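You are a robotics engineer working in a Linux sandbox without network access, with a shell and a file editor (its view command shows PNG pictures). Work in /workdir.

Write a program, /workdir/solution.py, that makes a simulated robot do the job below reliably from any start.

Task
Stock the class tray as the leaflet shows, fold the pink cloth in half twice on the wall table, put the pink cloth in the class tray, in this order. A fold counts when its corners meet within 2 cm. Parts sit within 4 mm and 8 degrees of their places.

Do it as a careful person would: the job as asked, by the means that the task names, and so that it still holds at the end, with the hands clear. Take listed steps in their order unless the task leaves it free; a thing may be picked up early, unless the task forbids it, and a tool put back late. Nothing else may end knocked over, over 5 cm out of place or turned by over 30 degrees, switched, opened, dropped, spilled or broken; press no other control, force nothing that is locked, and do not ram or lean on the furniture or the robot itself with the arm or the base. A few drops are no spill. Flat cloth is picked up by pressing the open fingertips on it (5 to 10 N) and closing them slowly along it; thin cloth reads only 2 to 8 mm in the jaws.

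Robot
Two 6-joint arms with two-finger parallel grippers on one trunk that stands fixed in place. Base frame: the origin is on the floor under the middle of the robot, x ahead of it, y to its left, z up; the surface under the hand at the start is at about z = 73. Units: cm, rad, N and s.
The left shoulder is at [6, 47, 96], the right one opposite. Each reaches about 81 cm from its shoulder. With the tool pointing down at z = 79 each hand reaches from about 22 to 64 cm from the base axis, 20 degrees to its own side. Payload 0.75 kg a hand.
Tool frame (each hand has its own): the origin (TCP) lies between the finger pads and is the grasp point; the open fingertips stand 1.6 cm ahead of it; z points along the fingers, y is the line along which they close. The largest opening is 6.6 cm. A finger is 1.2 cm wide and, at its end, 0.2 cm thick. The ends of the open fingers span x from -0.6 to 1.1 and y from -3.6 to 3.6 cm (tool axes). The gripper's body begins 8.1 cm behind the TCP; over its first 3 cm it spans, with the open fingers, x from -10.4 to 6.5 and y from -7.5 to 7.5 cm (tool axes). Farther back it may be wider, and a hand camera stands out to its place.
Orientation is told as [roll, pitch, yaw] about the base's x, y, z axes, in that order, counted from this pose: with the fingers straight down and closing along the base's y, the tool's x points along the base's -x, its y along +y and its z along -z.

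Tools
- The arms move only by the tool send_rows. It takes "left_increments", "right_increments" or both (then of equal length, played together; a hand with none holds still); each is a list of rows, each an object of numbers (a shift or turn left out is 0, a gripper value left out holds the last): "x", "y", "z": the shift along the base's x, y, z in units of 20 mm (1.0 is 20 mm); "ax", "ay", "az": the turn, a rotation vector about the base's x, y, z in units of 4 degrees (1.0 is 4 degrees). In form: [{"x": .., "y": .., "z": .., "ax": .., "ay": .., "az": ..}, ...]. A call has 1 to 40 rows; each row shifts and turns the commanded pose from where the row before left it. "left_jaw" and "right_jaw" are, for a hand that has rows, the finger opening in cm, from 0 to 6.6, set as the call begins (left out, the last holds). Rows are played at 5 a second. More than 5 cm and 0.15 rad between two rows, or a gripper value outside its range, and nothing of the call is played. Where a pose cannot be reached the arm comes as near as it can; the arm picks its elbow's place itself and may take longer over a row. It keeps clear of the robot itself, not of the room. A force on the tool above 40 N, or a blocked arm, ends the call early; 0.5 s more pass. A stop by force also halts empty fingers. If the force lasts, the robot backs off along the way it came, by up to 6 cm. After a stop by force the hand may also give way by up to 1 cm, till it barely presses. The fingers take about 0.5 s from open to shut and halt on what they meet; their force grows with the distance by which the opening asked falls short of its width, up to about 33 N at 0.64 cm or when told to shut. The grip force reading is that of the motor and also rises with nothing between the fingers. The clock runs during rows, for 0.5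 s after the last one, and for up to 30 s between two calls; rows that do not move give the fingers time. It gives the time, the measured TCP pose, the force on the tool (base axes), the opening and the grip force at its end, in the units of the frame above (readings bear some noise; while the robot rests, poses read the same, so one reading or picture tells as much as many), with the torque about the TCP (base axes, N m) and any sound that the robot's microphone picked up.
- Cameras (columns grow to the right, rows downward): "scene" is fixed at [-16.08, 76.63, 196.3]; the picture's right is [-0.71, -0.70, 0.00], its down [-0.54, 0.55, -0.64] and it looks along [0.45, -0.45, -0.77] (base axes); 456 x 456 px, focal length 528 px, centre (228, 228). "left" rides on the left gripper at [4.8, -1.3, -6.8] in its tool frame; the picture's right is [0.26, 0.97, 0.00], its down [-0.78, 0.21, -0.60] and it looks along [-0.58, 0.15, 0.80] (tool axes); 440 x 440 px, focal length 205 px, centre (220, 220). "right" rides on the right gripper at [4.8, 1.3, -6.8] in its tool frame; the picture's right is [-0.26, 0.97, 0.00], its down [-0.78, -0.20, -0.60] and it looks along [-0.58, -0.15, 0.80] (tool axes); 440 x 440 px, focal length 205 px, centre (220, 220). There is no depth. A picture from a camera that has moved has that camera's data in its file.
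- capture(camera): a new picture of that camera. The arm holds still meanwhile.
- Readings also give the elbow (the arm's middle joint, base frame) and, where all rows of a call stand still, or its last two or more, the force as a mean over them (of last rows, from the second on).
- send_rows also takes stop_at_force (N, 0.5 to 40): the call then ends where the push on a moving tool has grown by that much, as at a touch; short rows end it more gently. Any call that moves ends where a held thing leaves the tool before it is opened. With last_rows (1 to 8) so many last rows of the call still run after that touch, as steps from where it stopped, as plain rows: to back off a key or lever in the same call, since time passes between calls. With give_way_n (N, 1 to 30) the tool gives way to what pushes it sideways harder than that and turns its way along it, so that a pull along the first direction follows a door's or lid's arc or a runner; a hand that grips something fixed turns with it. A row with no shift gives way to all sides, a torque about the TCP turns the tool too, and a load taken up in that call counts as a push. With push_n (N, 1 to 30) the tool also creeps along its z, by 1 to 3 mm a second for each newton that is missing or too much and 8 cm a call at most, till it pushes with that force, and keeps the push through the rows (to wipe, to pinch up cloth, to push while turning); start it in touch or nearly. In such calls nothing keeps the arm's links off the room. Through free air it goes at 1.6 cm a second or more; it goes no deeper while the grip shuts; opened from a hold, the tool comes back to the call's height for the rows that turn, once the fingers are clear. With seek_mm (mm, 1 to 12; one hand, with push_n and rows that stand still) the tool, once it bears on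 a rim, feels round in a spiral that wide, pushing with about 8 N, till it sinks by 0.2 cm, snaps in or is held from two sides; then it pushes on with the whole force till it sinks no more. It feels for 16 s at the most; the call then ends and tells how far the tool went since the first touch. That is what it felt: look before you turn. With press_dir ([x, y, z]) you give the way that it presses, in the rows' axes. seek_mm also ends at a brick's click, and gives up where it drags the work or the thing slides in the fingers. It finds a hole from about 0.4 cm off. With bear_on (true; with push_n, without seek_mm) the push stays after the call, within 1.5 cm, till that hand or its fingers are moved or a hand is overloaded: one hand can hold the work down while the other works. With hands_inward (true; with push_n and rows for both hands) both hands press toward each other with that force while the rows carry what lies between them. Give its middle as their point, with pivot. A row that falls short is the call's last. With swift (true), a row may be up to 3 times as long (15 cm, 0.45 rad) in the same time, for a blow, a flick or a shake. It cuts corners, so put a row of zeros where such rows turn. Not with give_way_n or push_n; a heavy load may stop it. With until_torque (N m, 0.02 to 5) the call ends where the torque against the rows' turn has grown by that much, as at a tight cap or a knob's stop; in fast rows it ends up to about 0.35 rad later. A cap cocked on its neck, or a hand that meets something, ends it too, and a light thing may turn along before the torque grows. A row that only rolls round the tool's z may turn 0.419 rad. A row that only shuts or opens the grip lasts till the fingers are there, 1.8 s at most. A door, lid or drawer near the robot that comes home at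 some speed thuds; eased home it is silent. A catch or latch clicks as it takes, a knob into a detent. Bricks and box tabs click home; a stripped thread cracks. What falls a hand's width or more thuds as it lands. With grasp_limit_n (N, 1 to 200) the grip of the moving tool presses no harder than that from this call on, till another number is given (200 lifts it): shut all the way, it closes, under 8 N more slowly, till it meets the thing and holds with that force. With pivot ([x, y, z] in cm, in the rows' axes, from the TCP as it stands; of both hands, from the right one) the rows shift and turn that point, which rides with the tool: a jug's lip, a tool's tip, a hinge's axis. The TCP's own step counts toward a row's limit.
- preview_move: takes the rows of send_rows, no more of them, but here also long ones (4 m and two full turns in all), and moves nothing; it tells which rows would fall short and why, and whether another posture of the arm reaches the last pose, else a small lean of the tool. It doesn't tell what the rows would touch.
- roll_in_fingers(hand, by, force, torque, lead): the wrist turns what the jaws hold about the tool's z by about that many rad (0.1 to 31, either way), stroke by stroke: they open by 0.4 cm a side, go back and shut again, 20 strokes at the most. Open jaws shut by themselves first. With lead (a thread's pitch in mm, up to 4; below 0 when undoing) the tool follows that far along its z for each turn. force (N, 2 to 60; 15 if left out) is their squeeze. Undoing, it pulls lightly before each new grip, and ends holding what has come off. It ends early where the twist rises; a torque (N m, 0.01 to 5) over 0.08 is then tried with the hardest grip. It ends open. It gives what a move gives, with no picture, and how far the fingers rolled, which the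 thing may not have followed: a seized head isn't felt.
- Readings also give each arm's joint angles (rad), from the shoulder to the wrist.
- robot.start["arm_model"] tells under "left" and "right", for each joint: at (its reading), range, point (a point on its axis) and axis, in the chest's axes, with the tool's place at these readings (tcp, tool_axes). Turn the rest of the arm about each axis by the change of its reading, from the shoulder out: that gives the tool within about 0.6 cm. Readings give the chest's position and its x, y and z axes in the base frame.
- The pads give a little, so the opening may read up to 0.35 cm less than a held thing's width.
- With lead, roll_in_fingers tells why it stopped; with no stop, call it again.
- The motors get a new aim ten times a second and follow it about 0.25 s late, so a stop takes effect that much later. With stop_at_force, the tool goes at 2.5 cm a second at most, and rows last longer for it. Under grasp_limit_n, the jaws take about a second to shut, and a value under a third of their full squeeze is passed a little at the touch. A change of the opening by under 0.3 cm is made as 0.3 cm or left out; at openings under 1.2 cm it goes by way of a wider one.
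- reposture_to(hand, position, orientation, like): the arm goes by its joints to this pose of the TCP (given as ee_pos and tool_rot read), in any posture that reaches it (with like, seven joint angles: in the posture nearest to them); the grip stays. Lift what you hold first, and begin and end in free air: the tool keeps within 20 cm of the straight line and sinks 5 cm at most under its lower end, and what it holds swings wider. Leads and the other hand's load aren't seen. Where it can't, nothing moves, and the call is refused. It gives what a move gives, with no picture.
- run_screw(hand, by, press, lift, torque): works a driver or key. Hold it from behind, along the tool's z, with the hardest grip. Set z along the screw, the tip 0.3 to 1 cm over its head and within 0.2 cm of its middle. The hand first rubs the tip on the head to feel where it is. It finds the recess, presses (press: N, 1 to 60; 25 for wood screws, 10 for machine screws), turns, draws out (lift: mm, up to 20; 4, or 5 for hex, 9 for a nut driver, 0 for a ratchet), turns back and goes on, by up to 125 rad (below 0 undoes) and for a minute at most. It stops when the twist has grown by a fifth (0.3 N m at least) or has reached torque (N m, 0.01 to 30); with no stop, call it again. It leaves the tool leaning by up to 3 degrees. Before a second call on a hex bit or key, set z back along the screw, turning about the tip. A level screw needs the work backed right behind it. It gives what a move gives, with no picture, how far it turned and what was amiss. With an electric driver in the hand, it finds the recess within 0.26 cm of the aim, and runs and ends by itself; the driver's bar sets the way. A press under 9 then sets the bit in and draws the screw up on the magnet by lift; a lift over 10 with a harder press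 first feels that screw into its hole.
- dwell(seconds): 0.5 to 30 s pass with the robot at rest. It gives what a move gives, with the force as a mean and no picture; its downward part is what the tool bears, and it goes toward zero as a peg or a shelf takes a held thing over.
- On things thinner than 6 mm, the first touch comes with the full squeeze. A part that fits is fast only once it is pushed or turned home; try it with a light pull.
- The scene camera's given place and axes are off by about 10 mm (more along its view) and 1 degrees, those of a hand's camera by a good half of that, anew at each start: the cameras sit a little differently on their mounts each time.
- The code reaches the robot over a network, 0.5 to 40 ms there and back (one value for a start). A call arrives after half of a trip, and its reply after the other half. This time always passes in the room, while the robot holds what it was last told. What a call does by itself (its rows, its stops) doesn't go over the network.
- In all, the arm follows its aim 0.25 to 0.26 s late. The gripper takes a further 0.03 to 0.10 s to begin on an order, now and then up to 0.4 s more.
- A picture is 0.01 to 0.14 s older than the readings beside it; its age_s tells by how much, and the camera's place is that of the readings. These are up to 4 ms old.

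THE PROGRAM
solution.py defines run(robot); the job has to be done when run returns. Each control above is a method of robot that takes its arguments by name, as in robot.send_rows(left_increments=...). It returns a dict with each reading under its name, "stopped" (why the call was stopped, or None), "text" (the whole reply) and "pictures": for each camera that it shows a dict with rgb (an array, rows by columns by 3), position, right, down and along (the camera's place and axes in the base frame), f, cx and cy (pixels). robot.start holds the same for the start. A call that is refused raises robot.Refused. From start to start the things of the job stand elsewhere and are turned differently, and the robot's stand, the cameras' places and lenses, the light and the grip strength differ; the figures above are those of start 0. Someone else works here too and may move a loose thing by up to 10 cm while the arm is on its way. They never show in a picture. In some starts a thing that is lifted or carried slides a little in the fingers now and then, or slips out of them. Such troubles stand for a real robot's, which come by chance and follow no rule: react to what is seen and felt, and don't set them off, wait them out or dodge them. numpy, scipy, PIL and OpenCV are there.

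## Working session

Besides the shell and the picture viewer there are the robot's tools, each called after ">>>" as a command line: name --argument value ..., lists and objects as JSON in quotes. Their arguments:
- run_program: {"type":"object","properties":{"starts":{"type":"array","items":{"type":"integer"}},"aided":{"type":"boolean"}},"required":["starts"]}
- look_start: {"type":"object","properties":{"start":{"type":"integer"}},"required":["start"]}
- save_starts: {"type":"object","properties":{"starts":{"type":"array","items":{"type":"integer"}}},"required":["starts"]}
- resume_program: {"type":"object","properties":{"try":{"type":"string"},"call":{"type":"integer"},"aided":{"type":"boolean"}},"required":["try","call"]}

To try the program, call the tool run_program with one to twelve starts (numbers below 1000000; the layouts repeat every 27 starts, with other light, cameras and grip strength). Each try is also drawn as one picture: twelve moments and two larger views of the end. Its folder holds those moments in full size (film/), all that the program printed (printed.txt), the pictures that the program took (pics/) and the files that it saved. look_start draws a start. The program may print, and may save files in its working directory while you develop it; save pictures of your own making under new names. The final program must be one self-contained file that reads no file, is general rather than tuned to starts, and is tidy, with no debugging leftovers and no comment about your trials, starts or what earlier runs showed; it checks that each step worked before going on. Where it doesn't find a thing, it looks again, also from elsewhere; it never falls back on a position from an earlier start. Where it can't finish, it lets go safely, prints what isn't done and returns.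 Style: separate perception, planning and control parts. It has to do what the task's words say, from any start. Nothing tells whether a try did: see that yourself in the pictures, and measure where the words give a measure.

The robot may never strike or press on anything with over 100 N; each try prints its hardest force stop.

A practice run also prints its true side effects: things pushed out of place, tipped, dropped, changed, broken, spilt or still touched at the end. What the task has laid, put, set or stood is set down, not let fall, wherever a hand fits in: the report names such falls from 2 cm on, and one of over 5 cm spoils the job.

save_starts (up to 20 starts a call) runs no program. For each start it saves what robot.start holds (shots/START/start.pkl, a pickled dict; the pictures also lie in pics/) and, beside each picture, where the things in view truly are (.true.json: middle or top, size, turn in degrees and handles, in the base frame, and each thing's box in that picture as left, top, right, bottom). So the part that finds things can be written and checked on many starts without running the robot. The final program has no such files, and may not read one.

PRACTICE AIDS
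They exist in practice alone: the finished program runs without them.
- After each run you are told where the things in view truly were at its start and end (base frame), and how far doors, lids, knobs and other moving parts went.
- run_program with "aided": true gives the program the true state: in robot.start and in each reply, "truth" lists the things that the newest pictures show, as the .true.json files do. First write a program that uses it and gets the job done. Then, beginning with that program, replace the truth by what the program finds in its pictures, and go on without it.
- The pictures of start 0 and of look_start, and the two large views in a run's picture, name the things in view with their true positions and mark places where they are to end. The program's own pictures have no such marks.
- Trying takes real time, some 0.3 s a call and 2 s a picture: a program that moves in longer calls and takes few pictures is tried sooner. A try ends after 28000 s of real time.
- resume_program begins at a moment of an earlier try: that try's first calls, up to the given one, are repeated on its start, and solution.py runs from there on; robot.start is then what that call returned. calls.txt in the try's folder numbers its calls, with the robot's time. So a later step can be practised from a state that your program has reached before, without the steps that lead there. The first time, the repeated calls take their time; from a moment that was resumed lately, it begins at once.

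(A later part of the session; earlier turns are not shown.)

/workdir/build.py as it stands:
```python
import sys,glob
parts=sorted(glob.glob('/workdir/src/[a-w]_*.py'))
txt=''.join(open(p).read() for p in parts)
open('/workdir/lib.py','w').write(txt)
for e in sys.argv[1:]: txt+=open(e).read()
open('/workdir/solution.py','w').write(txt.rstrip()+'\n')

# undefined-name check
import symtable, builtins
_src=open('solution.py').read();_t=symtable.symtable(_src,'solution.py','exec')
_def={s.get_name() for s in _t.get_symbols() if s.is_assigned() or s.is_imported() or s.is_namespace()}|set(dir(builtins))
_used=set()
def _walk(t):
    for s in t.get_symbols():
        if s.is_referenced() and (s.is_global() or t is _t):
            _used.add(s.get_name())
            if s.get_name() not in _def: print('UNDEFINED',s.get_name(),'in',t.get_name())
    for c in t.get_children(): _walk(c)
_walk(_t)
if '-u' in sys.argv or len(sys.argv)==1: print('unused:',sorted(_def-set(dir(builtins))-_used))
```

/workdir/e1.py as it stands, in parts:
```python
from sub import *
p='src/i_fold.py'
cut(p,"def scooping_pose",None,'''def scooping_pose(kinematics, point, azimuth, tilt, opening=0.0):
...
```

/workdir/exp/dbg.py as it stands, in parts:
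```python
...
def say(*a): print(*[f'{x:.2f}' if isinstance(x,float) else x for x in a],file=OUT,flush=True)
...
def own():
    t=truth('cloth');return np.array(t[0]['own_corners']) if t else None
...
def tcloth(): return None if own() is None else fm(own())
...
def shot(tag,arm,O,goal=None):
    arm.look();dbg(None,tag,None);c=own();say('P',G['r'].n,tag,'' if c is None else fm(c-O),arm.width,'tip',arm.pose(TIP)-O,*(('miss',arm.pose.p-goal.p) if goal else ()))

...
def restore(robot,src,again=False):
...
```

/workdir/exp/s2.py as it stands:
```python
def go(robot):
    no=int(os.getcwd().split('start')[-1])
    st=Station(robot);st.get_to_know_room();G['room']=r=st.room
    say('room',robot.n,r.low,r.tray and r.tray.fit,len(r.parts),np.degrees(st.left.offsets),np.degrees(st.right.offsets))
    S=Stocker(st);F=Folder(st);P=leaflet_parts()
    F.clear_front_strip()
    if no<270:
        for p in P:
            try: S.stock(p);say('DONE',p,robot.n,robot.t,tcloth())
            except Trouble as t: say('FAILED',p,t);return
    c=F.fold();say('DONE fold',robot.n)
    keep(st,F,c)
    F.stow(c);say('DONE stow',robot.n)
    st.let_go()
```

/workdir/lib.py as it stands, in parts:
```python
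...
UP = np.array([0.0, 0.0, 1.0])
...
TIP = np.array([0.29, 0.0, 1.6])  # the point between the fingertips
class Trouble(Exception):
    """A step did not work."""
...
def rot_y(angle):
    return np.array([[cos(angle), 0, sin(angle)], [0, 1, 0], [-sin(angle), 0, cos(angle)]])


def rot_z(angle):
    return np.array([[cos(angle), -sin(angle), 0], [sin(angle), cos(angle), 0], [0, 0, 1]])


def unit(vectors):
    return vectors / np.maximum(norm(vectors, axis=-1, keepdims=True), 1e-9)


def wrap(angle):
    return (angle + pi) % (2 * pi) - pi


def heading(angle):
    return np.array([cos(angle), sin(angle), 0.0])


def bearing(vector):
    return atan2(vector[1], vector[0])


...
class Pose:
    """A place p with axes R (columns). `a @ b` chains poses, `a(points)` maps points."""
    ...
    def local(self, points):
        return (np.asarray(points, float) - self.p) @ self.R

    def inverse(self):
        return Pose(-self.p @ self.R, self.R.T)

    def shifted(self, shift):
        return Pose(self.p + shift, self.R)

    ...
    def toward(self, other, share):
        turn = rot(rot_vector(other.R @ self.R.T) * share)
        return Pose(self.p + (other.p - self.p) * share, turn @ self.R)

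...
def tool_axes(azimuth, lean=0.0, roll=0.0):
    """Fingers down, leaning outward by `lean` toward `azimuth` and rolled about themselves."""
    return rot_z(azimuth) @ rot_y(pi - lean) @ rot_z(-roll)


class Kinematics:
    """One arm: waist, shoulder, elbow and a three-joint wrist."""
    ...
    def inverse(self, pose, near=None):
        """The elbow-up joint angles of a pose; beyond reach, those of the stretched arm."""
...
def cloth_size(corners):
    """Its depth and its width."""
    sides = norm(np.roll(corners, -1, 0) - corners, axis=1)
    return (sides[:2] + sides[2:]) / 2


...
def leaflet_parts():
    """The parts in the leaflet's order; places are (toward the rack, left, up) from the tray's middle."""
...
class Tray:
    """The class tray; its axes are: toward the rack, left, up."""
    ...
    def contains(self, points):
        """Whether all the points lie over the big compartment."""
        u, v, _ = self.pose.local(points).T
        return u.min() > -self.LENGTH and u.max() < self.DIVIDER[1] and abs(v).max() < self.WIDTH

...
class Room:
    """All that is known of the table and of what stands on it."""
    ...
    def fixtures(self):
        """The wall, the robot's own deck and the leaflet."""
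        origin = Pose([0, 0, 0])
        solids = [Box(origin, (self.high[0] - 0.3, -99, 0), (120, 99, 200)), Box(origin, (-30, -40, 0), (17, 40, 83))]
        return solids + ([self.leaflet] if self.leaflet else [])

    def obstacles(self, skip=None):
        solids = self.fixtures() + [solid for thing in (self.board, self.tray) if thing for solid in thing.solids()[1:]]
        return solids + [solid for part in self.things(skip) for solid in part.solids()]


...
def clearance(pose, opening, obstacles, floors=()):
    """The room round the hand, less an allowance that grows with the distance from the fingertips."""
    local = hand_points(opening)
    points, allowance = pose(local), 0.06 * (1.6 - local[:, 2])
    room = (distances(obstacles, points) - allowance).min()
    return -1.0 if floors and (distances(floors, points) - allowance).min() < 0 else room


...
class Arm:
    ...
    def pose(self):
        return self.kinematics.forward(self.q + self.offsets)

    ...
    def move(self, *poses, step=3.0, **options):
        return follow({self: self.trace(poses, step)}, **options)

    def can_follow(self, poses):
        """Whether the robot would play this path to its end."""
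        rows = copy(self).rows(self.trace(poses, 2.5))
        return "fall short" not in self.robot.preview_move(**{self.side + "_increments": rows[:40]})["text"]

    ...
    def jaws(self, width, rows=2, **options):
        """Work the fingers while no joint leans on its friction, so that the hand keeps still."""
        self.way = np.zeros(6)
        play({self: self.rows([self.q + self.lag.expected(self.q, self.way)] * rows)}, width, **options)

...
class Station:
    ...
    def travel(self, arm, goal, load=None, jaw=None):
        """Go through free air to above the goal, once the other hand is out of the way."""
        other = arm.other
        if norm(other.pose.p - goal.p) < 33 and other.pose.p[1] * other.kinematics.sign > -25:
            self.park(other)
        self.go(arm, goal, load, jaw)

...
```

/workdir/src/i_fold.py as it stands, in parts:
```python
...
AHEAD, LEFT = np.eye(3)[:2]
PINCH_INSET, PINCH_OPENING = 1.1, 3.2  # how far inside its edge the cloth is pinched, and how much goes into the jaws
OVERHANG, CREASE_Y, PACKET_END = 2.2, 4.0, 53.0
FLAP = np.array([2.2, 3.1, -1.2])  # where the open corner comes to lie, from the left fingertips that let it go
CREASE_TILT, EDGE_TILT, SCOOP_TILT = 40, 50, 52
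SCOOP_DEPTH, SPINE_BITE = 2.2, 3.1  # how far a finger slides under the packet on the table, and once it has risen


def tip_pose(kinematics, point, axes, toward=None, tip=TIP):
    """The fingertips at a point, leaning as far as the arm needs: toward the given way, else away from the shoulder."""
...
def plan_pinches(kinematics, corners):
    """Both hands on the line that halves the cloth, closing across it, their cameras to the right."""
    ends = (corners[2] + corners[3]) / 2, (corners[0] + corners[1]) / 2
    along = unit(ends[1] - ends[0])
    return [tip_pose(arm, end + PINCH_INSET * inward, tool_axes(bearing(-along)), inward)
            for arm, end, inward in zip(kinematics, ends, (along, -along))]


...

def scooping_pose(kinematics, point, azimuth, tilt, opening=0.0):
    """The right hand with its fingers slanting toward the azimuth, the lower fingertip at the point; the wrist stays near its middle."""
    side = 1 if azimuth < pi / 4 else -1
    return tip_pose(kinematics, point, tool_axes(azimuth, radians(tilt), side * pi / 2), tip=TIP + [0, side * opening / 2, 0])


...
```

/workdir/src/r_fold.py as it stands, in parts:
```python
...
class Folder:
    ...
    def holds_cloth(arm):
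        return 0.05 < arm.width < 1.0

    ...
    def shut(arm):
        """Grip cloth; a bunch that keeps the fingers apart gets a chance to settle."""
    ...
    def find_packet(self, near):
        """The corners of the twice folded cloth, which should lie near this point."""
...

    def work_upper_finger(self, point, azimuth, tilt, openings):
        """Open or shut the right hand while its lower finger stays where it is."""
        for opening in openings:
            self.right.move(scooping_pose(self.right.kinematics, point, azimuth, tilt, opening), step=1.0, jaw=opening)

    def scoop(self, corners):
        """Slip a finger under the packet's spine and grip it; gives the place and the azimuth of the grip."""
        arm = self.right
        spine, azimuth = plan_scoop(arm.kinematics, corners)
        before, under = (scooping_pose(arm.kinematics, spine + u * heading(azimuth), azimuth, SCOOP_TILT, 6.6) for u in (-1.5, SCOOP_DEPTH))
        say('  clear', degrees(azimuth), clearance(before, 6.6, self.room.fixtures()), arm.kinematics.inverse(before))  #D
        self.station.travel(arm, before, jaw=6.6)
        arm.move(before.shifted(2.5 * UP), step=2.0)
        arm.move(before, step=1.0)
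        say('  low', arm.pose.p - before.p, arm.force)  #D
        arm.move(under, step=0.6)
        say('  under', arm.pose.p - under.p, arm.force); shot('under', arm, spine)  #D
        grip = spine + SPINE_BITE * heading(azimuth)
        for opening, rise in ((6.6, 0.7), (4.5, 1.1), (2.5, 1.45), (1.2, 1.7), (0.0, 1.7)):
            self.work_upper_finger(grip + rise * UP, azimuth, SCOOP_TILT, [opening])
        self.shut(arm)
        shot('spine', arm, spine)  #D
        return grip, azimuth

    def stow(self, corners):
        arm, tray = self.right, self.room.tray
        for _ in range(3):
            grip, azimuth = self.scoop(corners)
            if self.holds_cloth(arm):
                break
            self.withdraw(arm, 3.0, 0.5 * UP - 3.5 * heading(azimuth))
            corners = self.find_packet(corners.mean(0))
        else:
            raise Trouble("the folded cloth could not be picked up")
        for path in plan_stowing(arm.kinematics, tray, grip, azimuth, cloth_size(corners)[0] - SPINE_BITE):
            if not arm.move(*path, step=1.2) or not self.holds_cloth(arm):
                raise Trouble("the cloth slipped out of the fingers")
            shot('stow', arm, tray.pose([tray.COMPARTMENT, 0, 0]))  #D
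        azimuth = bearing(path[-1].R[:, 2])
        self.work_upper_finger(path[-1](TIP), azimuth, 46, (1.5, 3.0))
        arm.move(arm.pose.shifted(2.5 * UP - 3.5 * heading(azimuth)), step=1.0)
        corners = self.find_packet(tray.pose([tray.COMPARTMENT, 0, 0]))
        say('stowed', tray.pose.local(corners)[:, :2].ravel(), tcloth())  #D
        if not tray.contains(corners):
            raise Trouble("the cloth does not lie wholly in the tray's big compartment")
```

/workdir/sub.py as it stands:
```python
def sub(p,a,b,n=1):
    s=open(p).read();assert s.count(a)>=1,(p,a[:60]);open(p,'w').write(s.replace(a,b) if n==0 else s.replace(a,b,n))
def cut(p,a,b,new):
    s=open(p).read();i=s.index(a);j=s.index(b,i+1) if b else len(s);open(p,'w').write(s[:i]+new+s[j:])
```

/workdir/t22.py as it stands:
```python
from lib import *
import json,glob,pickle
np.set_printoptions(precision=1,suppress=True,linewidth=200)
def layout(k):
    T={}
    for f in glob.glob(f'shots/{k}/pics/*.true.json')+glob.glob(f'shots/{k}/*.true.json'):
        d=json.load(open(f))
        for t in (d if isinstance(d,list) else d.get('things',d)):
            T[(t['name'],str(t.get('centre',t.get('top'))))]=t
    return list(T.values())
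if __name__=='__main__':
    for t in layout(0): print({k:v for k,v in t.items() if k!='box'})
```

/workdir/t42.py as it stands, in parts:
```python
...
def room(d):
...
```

```bash
cd /workdir && cat > p.py <<'EOF'
from sub import *
f='src/i_fold.py'
sub(f,'PINCH_INSET, PINCH_OPENING = 1.1, 3.2','PINCH_INSET, PINCH_OPENING = 1.4, 3.2')
sub(f,'FLAP = np.array([2.2, 3.1, -1.2])','FLAP = np.array([2.7, 3.1, -1.2])')
sub(f,'''CREASE_TILT, EDGE_TILT, SCOOP_TILT = 40, 50, 52
SCOOP_DEPTH, SPINE_BITE = 2.2, 3.1  # how far a finger slides under the packet on the table, and once it has risen
''','''CREASE_TILT, EDGE_TILT = 40, 50
SCOOP_AZIMUTH, SPINE_BITE = radians(32), 3.0  # where the finger comes from that slips under the packet, and how far it goes
''')
sub(f,'''    ends = (corners[2] + corners[3]) / 2, (corners[0] + corners[1]) / 2
''','''    ends = (corners[2] + corners[3]) / 2, (corners[0] + corners[1]) / 2 - 0.3 * AHEAD
''')
cut(f,'def scooping_pose','','''class PacketGrip:
    """The right hand's hold on the middle of the packet's spine; its fingers come from the right, askew to the packet."""

    def __init__(self, kinematics, corners, tilt):
        self.kinematics, self.tilt = kinematics, tilt
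        self.ahead = unit(corners[1] + corners[2] - corners[0] - corners[3])
        self.point = (corners[0] + corners[3]) / 2 + SPINE_BITE * self.ahead + 0.4 * LEFT
        self.hang = cloth_size(corners)[0] - SPINE_BITE
        skew = SCOOP_AZIMUTH - bearing(self.ahead)
        self.skew = atan2(sin(skew), cos(skew) * sin(radians(tilt)))

    def scooping(self, short, rise=0.0, opening=6.6):
        """The lower fingertip on its way under the spine, so far short of its point."""
        point = self.point - short * heading(SCOOP_AZIMUTH) + rise * UP
        return tip_pose(self.kinematics, point, tool_axes(SCOOP_AZIMUTH, radians(self.tilt), pi / 2), tip=TIP + [0, opening / 2, 0])

    def trailing(self, point, azimuth, tilt, opening=0.0, side=-1):
        """The packet leaves the jaws toward the azimuth, at a tilt from straight down; side -1 has it turned over."""
        axes = tool_axes(azimuth, radians(tilt), side * pi / 2) @ rot_y(-self.skew)
        return tip_pose(self.kinematics, point, axes, tip=TIP + [0, side * opening / 2, 0])

    def lift(self):
        return [self.trailing(self.point + ahead * self.ahead + z * UP, bearing(self.ahead), tilt, side=1)
                for ahead, z, tilt in ((1, 5, 48), (3, 10, 32), (6, self.hang + 4, 10))]

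    def over_tray(self, tray, v, z, tilt, opening=0.0):
        across = wrap(2 * bearing(tray.pose.R[:, 0])) / 2 + pi / 2
        middle = tray.pose([tray.COMPARTMENT, 0, tray.FLOOR])
        return self.trailing(middle + v * heading(across) + z * UP, across, tilt, opening)

    def carry(self, tray):
        """Two paths: lift the packet and turn it, then trail it over the tray's left rim and lay it down."""
        lay = [self.over_tray(tray, *key) for key in ((19, self.hang + 3.5, 10), (14, self.hang - 0.5, 22), (8, 0.62 * self.hang, 35),
                                                      (1, 0.4 * self.hang, 43), (-3.2, 3.2, 46), (-5.5, 1.7, 46), (-5.8, 1.1, 46))]
        return self.lift() + lay[:1], lay[1:]


''')
f='src/r_fold.py'
cut(f,'    def work_upper_finger','','''    def scoop(self, corners):
        """Slip a finger under the packet's spine and grip it."""
        arm = self.right
        grips = [PacketGrip(arm.kinematics, corners, tilt) for tilt in (62, 59, 56, 52)]
        self.station.travel(arm, grips[-1].scooping(5.5), jaw=6.6)
        grip = next((grip for grip in grips if arm.can_follow([grip.scooping(5.5, 3.0), grip.scooping(5.5, -0.5)])), grips[-1])
        say('  clear', grip.tilt, clearance(grip.scooping(5.5), 6.6, self.room.fixtures()), arm.kinematics.inverse(grip.scooping(5.5)))  #D
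        arm.move(grip.scooping(5.5, 2.5), step=2.0)
        arm.move(grip.scooping(5.5, -0.5), step=1.0)
        level = (arm.pose.p - grip.scooping(5.5).p)[2] - 0.05
        say('  low', level, arm.force)  #D
        arm.move(grip.scooping(0.9, level), step=0.6)
        say('  under', arm.pose.p - grip.scooping(0.9, level).p, arm.force); shot('under', arm, grip.point)  #D
        for opening, rise in ((6.6, 0.7), (4.5, 1.1), (2.5, 1.45), (1.2, 1.7), (0.0, 1.7)):
            arm.move(grip.scooping(0.0, level + rise, opening), step=1.0, jaw=opening)
        self.shut(arm)
        shot('spine', arm, grip.point)  #D
        return grip

    def take_packet(self, corners):
        """A thin reading means that only the outer layer is in the jaws."""
        arm = self.right
        for least in (0.19, 0.19, 0.05):
            grip = self.scoop(corners)
            if least < arm.width < 1.0:
                return grip
            say('TROUBLE scoop')  #D
            arm.move(grip.scooping(0.0, 0.8, 3.0), step=1.0, jaw=3.0)
            arm.move(grip.scooping(5.5, 1.5, 3.0), step=1.0)
            corners = self.find_packet(corners.mean(0))
        raise Trouble("the folded cloth could not be picked up")

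    def stow(self, corners):
        arm, tray = self.right, self.room.tray
        grip = self.take_packet(corners)
        for path in grip.carry(tray):
            if not arm.move(*path, step=1.2) or not self.holds_cloth(arm):
                raise Trouble("the cloth slipped out of the fingers")
            shot('stow', arm, tray.pose([tray.COMPARTMENT, 0, 0]), path[-1]); say('  len', None if own() is None else norm(own() - arm.pose(TIP), axis=1))  #D
        for opening in (1.5, 3.0):
            arm.move(grip.over_tray(tray, -5.8, 1.1, 46, opening), step=1.0, jaw=opening)
        arm.move(arm.pose.shifted(-5.0 * arm.pose.R[:, 2]), step=1.0)
        corners = self.find_packet(tray.pose([tray.COMPARTMENT, 0, 0]))
        say('stowed', tray.pose.local(corners)[:, :2].ravel(), tcloth())  #D
        if not tray.contains(corners):
            raise Trouble("the cloth does not lie wholly in the tray's big compartment")


''')
EOF
python p.py; python build.py exp/dbg.py exp/s2.py; cat > t49.py <<'EOF'
from t22 import *
K=Kinematics('right')
def room_of(k):
    T=layout(k);tr=[t for t in T if 'class tray' in t['name'] and 'centre' in t][0]
    r=Room(np.array([27.25,-50,73]),np.array([74.75 if k in(3,6,7,8,11,12,13,19,21,22,25) else 79.75,50,73]),None,None)
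    r.tray=Tray(Pose([*tr['centre'][:2],73.3],rot_z(radians(tr['yaw']+90))));r.stocked=leaflet_parts();return r
if __name__=='__main__':
  c=np.array([[36,4,73.1],[53,4,73.1],[53,17.5,73.1],[36,17.5,73.1]])
  for k in range(27):
    r=room_of(k);g=PacketGrip(K,c,62);a,b=g.carry(r.tray)
    end=g.over_tray(r.tray,-5.8,1.1,46,3.0)
    Q=np.array([K.inverse(p) for p in a+b])
    print(k,round(degrees(bearing(r.tray.pose.R[:,0]))),np.array([clearance(p,0,r.obstacles()) for p in b[-4:]]+[clearance(end,3,r.obstacles()),clearance(end.shifted(-5*end.R[:,2]),3,r.obstacles())]),'q4min',Q[:,4].min().round(2),'spare',np.minimum(Q-K.LOW,K.HIGH-Q).min(0),'step',abs(np.diff(Q,axis=0)).max(0),round(end.R[2,2],2))
  print(Q)
EOF
python t49.py
```

```text
0 -3 [ 3.7  1.3  0.4 -0.2  0.   2.3] q4min 0.25 spare [1.9 0.3 0.6 0.3 1.2 1. ] step [0.3 0.5 0.9 3.5 0.6 3.5] -0.57
1 2 [ 3.7  1.3  0.4 -0.2  0.   2.3] q4min 0.23 spare [1.9 0.3 0.6 0.9 1.2 1.4] step [0.2 0.5 0.9 2.3 0.6 2.3] -0.57
2 3 [ 3.7  1.3  0.4 -0.2  0.   2.3] q4min 0.2 spare [1.9 0.3 0.6 0.7 1.2 1.3] step [0.2 0.4 0.7 2.7 0.6 2.7] -0.57
3 0 [ 3.7  1.3  0.4 -0.2  0.   2.3] q4min 0.2 spare [1.9 0.3 0.6 0.4 1.2 1.1] step [0.3 0.6 1.1 3.3 0.6 3.3] -0.57
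4 1 [ 3.7  1.3  0.4 -0.2  0.   2.3] q4min 0.23 spare [1.9 0.3 0.6 0.6 1.2 1.2] step [0.3 0.5 0.9 2.8 0.6 2.9] -0.57
5 3 [ 3.7  1.3  0.4 -0.2  0.   2.3] q4min 0.21 spare [1.9 0.3 0.6 0.8 1.2 1.3] step [0.2 0.4 0.7 2.5 0.6 2.5] -0.57
6 -174 [ 1.3  0.9  0.4 -0.2  0.   1.6] q4min 0.31 spare [1.9 0.3 0.6 1.2 1.2 1.7] step [0.3 0.4 0.7 1.6 0.6 1.5] -0.57
7 -1 [ 3.7  1.3  0.4 -0.2  0.   2.3] q4min 0.21 spare [1.9 0.3 0.6 0.3 1.2 1.1] step [0.2 0.4 0.8 3.3 0.6 3.3] -0.57
8 2 [ 3.7  1.3  0.4 -0.2  0.   2.3] q4min 0.13 spare [1.9 0.3 0.6 0.6 1.2 1.2] step [0.3 0.7 1.2 2.9 0.6 3. ] -0.57
9 1 [ 3.7  1.3  0.4 -0.2  0.   2.3] q4min 0.24 spare [1.9 0.3 0.6 0.6 1.2 1.2] step [0.3 0.5 0.9 2.8 0.6 2.9] -0.57
10 0 [ 3.7  1.3  0.4 -0.2  0.   2.3] q4min 0.15 spare [1.9 0.3 0.6 1.  1.2 1.4] step [0.3 0.7 1.1 1.7 0.6 1.8] -0.57
11 -1 [ 3.7  1.3  0.4 -0.2  0.   2.3] q4min 0.27 spare [ 1.9  0.3  0.6 -0.1  1.2  0.8] step [0.3 0.5 0.9 3.9 0.6 3.9] -0.57
12 4 [ 3.7  1.3  0.4 -0.2  0.   2.3] q4min 0.08 spare [1.9 0.3 0.6 0.6 1.2 1.1] step [0.4 0.8 1.4 3.1 0.6 3.2] -0.57
13 -3 [ 3.7  1.3  0.4 -0.2  0.   2.3] q4min 0.18 spare [1.9 0.3 0.6 0.4 1.2 1. ] step [0.3 0.7 1.2 3.6 0.6 3.6] -0.57
14 0 [ 3.7  1.3  0.4 -0.2  0.   2.3] q4min 0.25 spare [1.9 0.3 0.6 0.5 1.2 1.2] step [0.3 0.5 0.9 3.2 0.6 3.2] -0.57
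15 1 [ 3.7  1.3  0.4 -0.2  0.   2.3] q4min 0.23 spare [1.9 0.3 0.6 0.6 1.2 1.2] step [0.3 0.5 0.9 3.  0.6 3. ] -0.57
16 6 [ 3.7  1.3  0.4 -0.2  0.   2.3] q4min 0.17 spare [1.9 0.3 0.6 0.9 1.2 1.3] step [0.3 0.6 1.  2.3 0.6 2.4] -0.57
17 3 [ 3.7  1.3  0.4 -0.2  0.   2.3] q4min 0.21 spare [1.9 0.3 0.6 0.7 1.2 1.2] step [0.3 0.5 0.9 2.8 0.6 2.8] -0.57
18 -1 [ 3.7  1.3  0.4 -0.2  0.   2.3] q4min 0.24 spare [1.9 0.3 0.6 0.3 1.2 1.1] step [0.3 0.6 1.  3.4 0.6 3.4] -0.57
19 1 [ 3.7  1.3  0.4 -0.2  0.   2.3] q4min 0.24 spare [1.9 0.3 0.6 0.4 1.2 1.1] step [0.3 0.5 0.8 3.2 0.6 3.3] -0.57
20 -3 [ 3.7  1.3  0.4 -0.2  0.   2.3] q4min 0.19 spare [1.9 0.3 0.6 0.5 1.2 1.1] step [0.3 0.6 1.1 3.1 0.6 3.2] -0.57
21 -3 [ 3.7  1.3  0.4 -0.2  0.   2.3] q4min 0.2 spare [1.9 0.3 0.5 0.2 1.2 0.9] step [0.4 0.7 1.3 3.9 0.6 4. ] -0.57
22 -5 [ 3.7  1.3  0.4 -0.2  0.   2.3] q4min 0.16 spare [1.9 0.3 0.6 0.  1.2 0.6] step [0.2 0.3 0.6 5.7 0.6 4. ] -0.57
23 -1 [ 3.7  1.3  0.4 -0.2  0.   2.3] q4min 0.1 spare [ 1.9  0.3  0.6 -0.1  1.2  0.8] step [0.2 0.2 0.5 3.7 0.6 3.6] -0.57
24 -5 [ 3.7  1.3  0.4 -0.2  0.   2.3] q4min 0.14 spare [1.9 0.3 0.6 0.6 1.2 1.3] step [0.2 0.3 0.5 2.8 0.6 2.8] -0.57
25 172 [ 1.3  0.9  0.4 -0.2  0.   1.6] q4min 0.29 spare [1.9 0.3 0.6 1.2 1.2 1.6] step [0.4 0.3 0.6 1.6 0.6 1.7] -0.57
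26 -5 [ 3.7  1.3  0.4 -0.2  0.   2.3] q4min 0.16 spare [1.9 0.3 0.6 0.6 1.2 1.3] step [0.2 0.3 0.6 2.8 0.6 2.8] -0.57
[[ 1.1  0.9  1.4 -1.8  0.3  1. ]
 [ 1.   0.8  1.2 -0.3  0.3 -0.5]
 [ 0.9  0.9  0.7  0.3  0.9 -0.8]
 [ 0.8  0.6  1.2 -0.5  0.8  1.2]
 [ 0.6  0.5  1.6 -0.5  0.3  1.2]
 [ 0.4  0.5  1.9  2.4  0.2 -1.6]
 [ 0.2  0.5  2.1  2.3  0.5 -1.7]
 [ 0.1  0.6  2.1  2.3  0.7 -1.7]
 [ 0.   0.7  2.1  2.2  0.7 -1.7]
 [ 0.   0.7  2.1  2.2  0.7 -1.7]]
```

```bash
cd /workdir && cat > exp/t6.py <<'EOF'
def go(robot):
    global SCOOP_AZIMUTH
    st,F,c=restore(robot,'078');L,R=st.arms;arm=R;K=R.kinematics
    say(c[:,:2].ravel())
    st.travel(arm,PacketGrip(K,c,52).scooping(5.5),jaw=6.6)
    for dx in (-1,1):
      for az in (12,20,28,35):
        SCOOP_AZIMUTH=radians(az);o=[]
        for tilt in (56,59,62,65):
            g=PacketGrip(K,c+[dx,1.5,0],tilt)
            P=[g.scooping(5.5,3),g.scooping(5.5,-0.5),g.scooping(0.9,0)]
            o.append(f"{tilt} {arm.can_follow(P)} {clearance(P[1],6.6,st.room.fixtures()):.1f} {degrees(acos(-P[1].R[2,2])):.0f} {K.inverse(P[1])[1]:.2f} |")
        say(dx,az,*o)
EOF
python build.py exp/dbg.py exp/t6.py
```

```text
(no output)
```

>>> resume_program --try "078_start295" --call 180 --aided true

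```text
start 295: the program ran to its end; ended at 269 s after 33 calls; force stops 0; side effects: none; picture: runs/082_start295/film.png
truly, at the start (base frame, cm): class tray middle [55.2, -39.7, 76.4], turned 82.0 degrees; ribbon spool middle [52.3, 19.5, 74.4], turned 72.0 degrees; ribbon spool middle [34.2, 30.0, 74.5], turned -138.0 degrees; ribbon spool middle [69.3, 24.6, 73.9], turned -137.0 degrees; ribbon spool middle [54.1, 29.6, 74.5], turned -49.0 degrees; ribbon spool middle [36.1, 37.9, 74.5], turned 73.0 degrees; stamen tube middle [43.1, 31.1, 77.0], turned 43.0 degrees; stamen tube middle [64.7, 42.3, 76.4], turned 96.0 degrees; stamen tube middle [71.6, 30.6, 76.4], turned -115.0 degrees; stamen tube middle [52.7, 38.8, 77.0], turned 120.0 degrees; tint pot middle [69.7, 37.6, 75.1], turned 103.0 degrees; tint pot middle [46.1, 36.6, 75.7], turned -96.0 degrees; pink cloth middle [45.7, -3.5, 73.1], its own corners [[31.8, 13.0, 73.1], [31.7, -20.2, 73.1], [59.4, -19.6, 73.1], [59.6, 12.5, 73.1]], 98% lying open; wall table top [51.0, -5.0, 73.0], turned -90.0 degrees; class tray top [60.9, -40.5, 73.5], turned 82.0 degrees; leaflet middle [67.0, -2.7, 87.7], turned -92.0 degrees
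truly, at the end (base frame, cm): class tray middle [55.2, -39.7, 76.4], turned 82.0 degrees; ribbon spool middle [52.3, 19.6, 74.4], turned 72.0 degrees; ribbon spool middle [34.2, 30.0, 74.5], turned -138.0 degrees; ribbon spool middle [69.3, 24.6, 73.9], turned -137.0 degrees; ribbon spool middle [54.1, 29.6, 74.5], turned -49.0 degrees; ribbon spool middle [36.1, 37.9, 74.5], turned 73.0 degrees; stamen tube middle [43.1, 31.1, 77.0], turned 43.0 degrees; stamen tube middle [64.7, 42.3, 76.4], turned 96.0 degrees; stamen tube middle [71.6, 30.6, 76.4], turned -115.0 degrees; stamen tube middle [52.7, 38.8, 77.0], turned 120.0 degrees; tint pot middle [69.7, 37.6, 75.1], turned 103.0 degrees; tint pot middle [46.1, 36.6, 75.7], turned -96.0 degrees; pink cloth middle [45.9, 9.3, 73.3], its own corners [[53.4, 15.0, 73.1], [53.8, 15.8, 73.1], [54.4, 14.6, 73.4], [53.3, 14.8, 73.0]], 26% lying open; wall table top [51.0, -5.0, 73.0], turned -90.0 degrees; class tray top [60.9, -40.5, 73.5], turned 82.0 degrees; parts board middle [47.2, 29.5, 74.1], turned -90.0 degrees
```

```bash
cd /workdir; cat runs/082_start295/out.txt | cut -c1-210
```

```text
[36.79  3.12 54.43  0.99 54.57 15.17 38.22 17.07]
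-1 12 56 False -0.4 56 1.16 | 59 False -1.2 59 1.17 | 62 False -2.8 65 1.17 | 65 False -8.6 112 1.65 |
-1 20 56 True -0.2 56 1.06 | 59 False -1.2 59 1.07 | 62 False -2.2 62 1.08 | 65 False -3.2 65 1.10 |
-1 28 56 True -0.2 56 1.00 | 59 True -1.2 59 1.00 | 62 False -2.2 62 1.01 | 65 False -3.2 65 1.03 |
-1 35 56 True -0.1 56 0.95 | 59 True -1.1 59 0.96 | 62 True -1.7 62 0.97 | 65 True -2.1 65 0.98 |
1 12 56 False -0.5 57 1.17 | 59 False -2.0 62 1.17 | 62 False -6.5 111 1.62 | 65 False -6.8 113 1.70 |
1 20 56 True -0.0 56 1.08 | 59 True -1.1 59 1.09 | 62 False -1.7 62 1.10 | 65 False -2.1 65 1.11 |
1 28 56 True 0.5 56 1.01 | 59 True -0.3 59 1.02 | 62 True -0.9 62 1.03 | 65 True -2.1 65 1.04 |
1 35 56 True 1.4 56 0.97 | 59 True 0.2 59 0.97 | 62 True -0.9 62 0.98 | 65 True -2.1 65 0.99 |
end 213 269.00 11.81 0.54
```

```bash
cd /workdir && cat > p.py <<'EOF'
from sub import *
f='src/i_fold.py'
sub(f,'radians(32), 3.0','radians(26), 3.0')
sub(f,'''        skew = SCOOP_AZIMUTH - bearing(self.ahead)
        self.skew = atan2(sin(skew), cos(skew) * sin(radians(tilt)))
''','''        self.skew = SCOOP_AZIMUTH - bearing(self.ahead)
''')
sub(f,'''        axes = tool_axes(azimuth, radians(tilt), side * pi / 2) @ rot_y(-self.skew)
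''','''        hanging = np.interp(tilt, (10, 40), (1, 0))
        axes = tool_axes(azimuth + side * 0.7 * (1 - hanging) * self.skew, radians(tilt), side * pi / 2) @ rot_y(-hanging * self.skew)
''')
sub(f,'((1, 5, 48), (3, 10, 32), (6, self.hang + 4, 10))','((1, 5, 46), (3, 10, 28), (6, self.hang + 4, 10))')
sub('src/r_fold.py','(62, 59, 56, 52)','(61, 58, 55, 52)')
EOF
python p.py; python build.py exp/dbg.py exp/s2.py; cat > t50.py <<'EOF'
from t49 import *
c=np.array([[36,4,73.1],[53,4,73.1],[53,17.5,73.1],[36,17.5,73.1]])
for k in (0,6,8,11,12,13,21,22,23,24,25):
  for yaw in (-0.12,0.05):
    r=room_of(k);g=PacketGrip(K,(c-c.mean(0))@rot_z(yaw).T+c.mean(0),61);a,b=g.carry(r.tray)
    end=g.over_tray(r.tray,-5.8,1.1,46,3.0);P=[g.scooping(0,1.7,0)]+a+b
    Q=np.array([K.inverse(p.toward(n,s)) for p,n in zip(P,P[1:]) for s in np.linspace(0,1,8)])
    print(k,np.array([clearance(p,0,r.obstacles()) for p in b[-3:]]+[clearance(end,3,r.obstacles())]),'q4min',Q[:24,4].min().round(2),Q[24:,4].min().round(2),'spare',np.minimum(Q-K.LOW,K.HIGH-Q).min(0),'step',abs(np.diff(Q,axis=0)).max(0)[3].round(1),round(end.R[2,2],2))
EOF
python t50.py
```

```text
0 [3.1 1.5 0.8 0.8] q4min 0.69 0.41 spare [1.7 0.1 0.6 1.4 1.2 1.8] step 0.2 -0.69
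0 [3.5 1.5 0.8 0.8] q4min 0.68 0.54 spare [1.7 0.1 0.6 1.4 1.2 2. ] step 0.1 -0.69
6 [3.1 1.5 0.8 0.8] q4min 0.69 0.6 spare [1.7 0.1 0.6 1.4 1.1 2.3] step 0.1 -0.69
6 [3.5 1.5 0.8 0.8] q4min 0.68 0.76 spare [1.7 0.1 0.6 1.4 1.  2.2] step 0.1 -0.69
8 [3.1 1.5 0.8 0.8] q4min 0.69 0.41 spare [1.7 0.1 0.6 1.4 1.2 1.8] step 0.2 -0.69
8 [3.5 1.5 0.8 0.8] q4min 0.68 0.56 spare [1.7 0.1 0.6 1.4 1.2 2.1] step 0.1 -0.69
11 [3.1 1.5 0.8 0.8] q4min 0.69 0.34 spare [1.7 0.1 0.6 1.4 1.2 1.7] step 0.2 -0.69
11 [3.5 1.5 0.8 0.8] q4min 0.68 0.47 spare [1.7 0.1 0.6 1.4 1.2 1.9] step 0.1 -0.69
12 [3.1 1.5 0.8 0.8] q4min 0.69 0.38 spare [1.7 0.1 0.6 1.4 1.2 1.8] step 0.2 -0.69
12 [3.5 1.5 0.8 0.8] q4min 0.68 0.54 spare [1.7 0.1 0.6 1.4 1.2 2. ] step 0.1 -0.69
13 [3.1 1.5 0.8 0.8] q4min 0.69 0.36 spare [1.7 0.1 0.6 1.4 1.2 1.7] step 0.2 -0.69
13 [3.5 1.5 0.8 0.8] q4min 0.68 0.5 spare [1.7 0.1 0.6 1.4 1.2 2. ] step 0.1 -0.69
21 [3.1 1.5 0.8 0.8] q4min 0.69 0.32 spare [1.7 0.1 0.6 1.4 1.2 1.6] step 0.2 -0.69
21 [3.5 1.5 0.8 0.8] q4min 0.68 0.46 spare [1.7 0.1 0.6 1.4 1.2 1.9] step 0.1 -0.69
22 [3.1 1.5 0.8 0.8] q4min 0.69 0.39 spare [1.7 0.1 0.6 1.3 1.2 1.7] step 0.2 -0.69
22 [3.5 1.5 0.8 0.8] q4min 0.68 0.51 spare [1.7 0.1 0.6 1.4 1.1 2. ] step 0.1 -0.69
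23 [3.1 1.5 0.8 0.8] q4min 0.69 0.45 spare [1.7 0.1 0.6 1.4 1.2 1.8] step 0.1 -0.69
23 [3.5 1.5 0.8 0.8] q4min 0.68 0.56 spare [1.7 0.1 0.6 1.4 1.  2. ] step 0.1 -0.69
24 [3.1 1.5 0.8 0.8] q4min 0.69 0.51 spare [1.7 0.1 0.6 1.4 1.2 1.9] step 0.1 -0.69
24 [3.5 1.5 0.8 0.8] q4min 0.68 0.64 spare [1.7 0.1 0.6 1.4 1.1 2.1] step 0.1 -0.69
25 [3.1 1.5 0.8 0.8] q4min 0.69 0.6 spare [1.7 0.1 0.6 1.4 1.2 2.2] step 0.1 -0.69
25 [3.5 1.5 0.8 0.8] q4min 0.68 0.72 spare [1.7 0.1 0.6 1.4 1.1 2.2] step 0.1 -0.69
```

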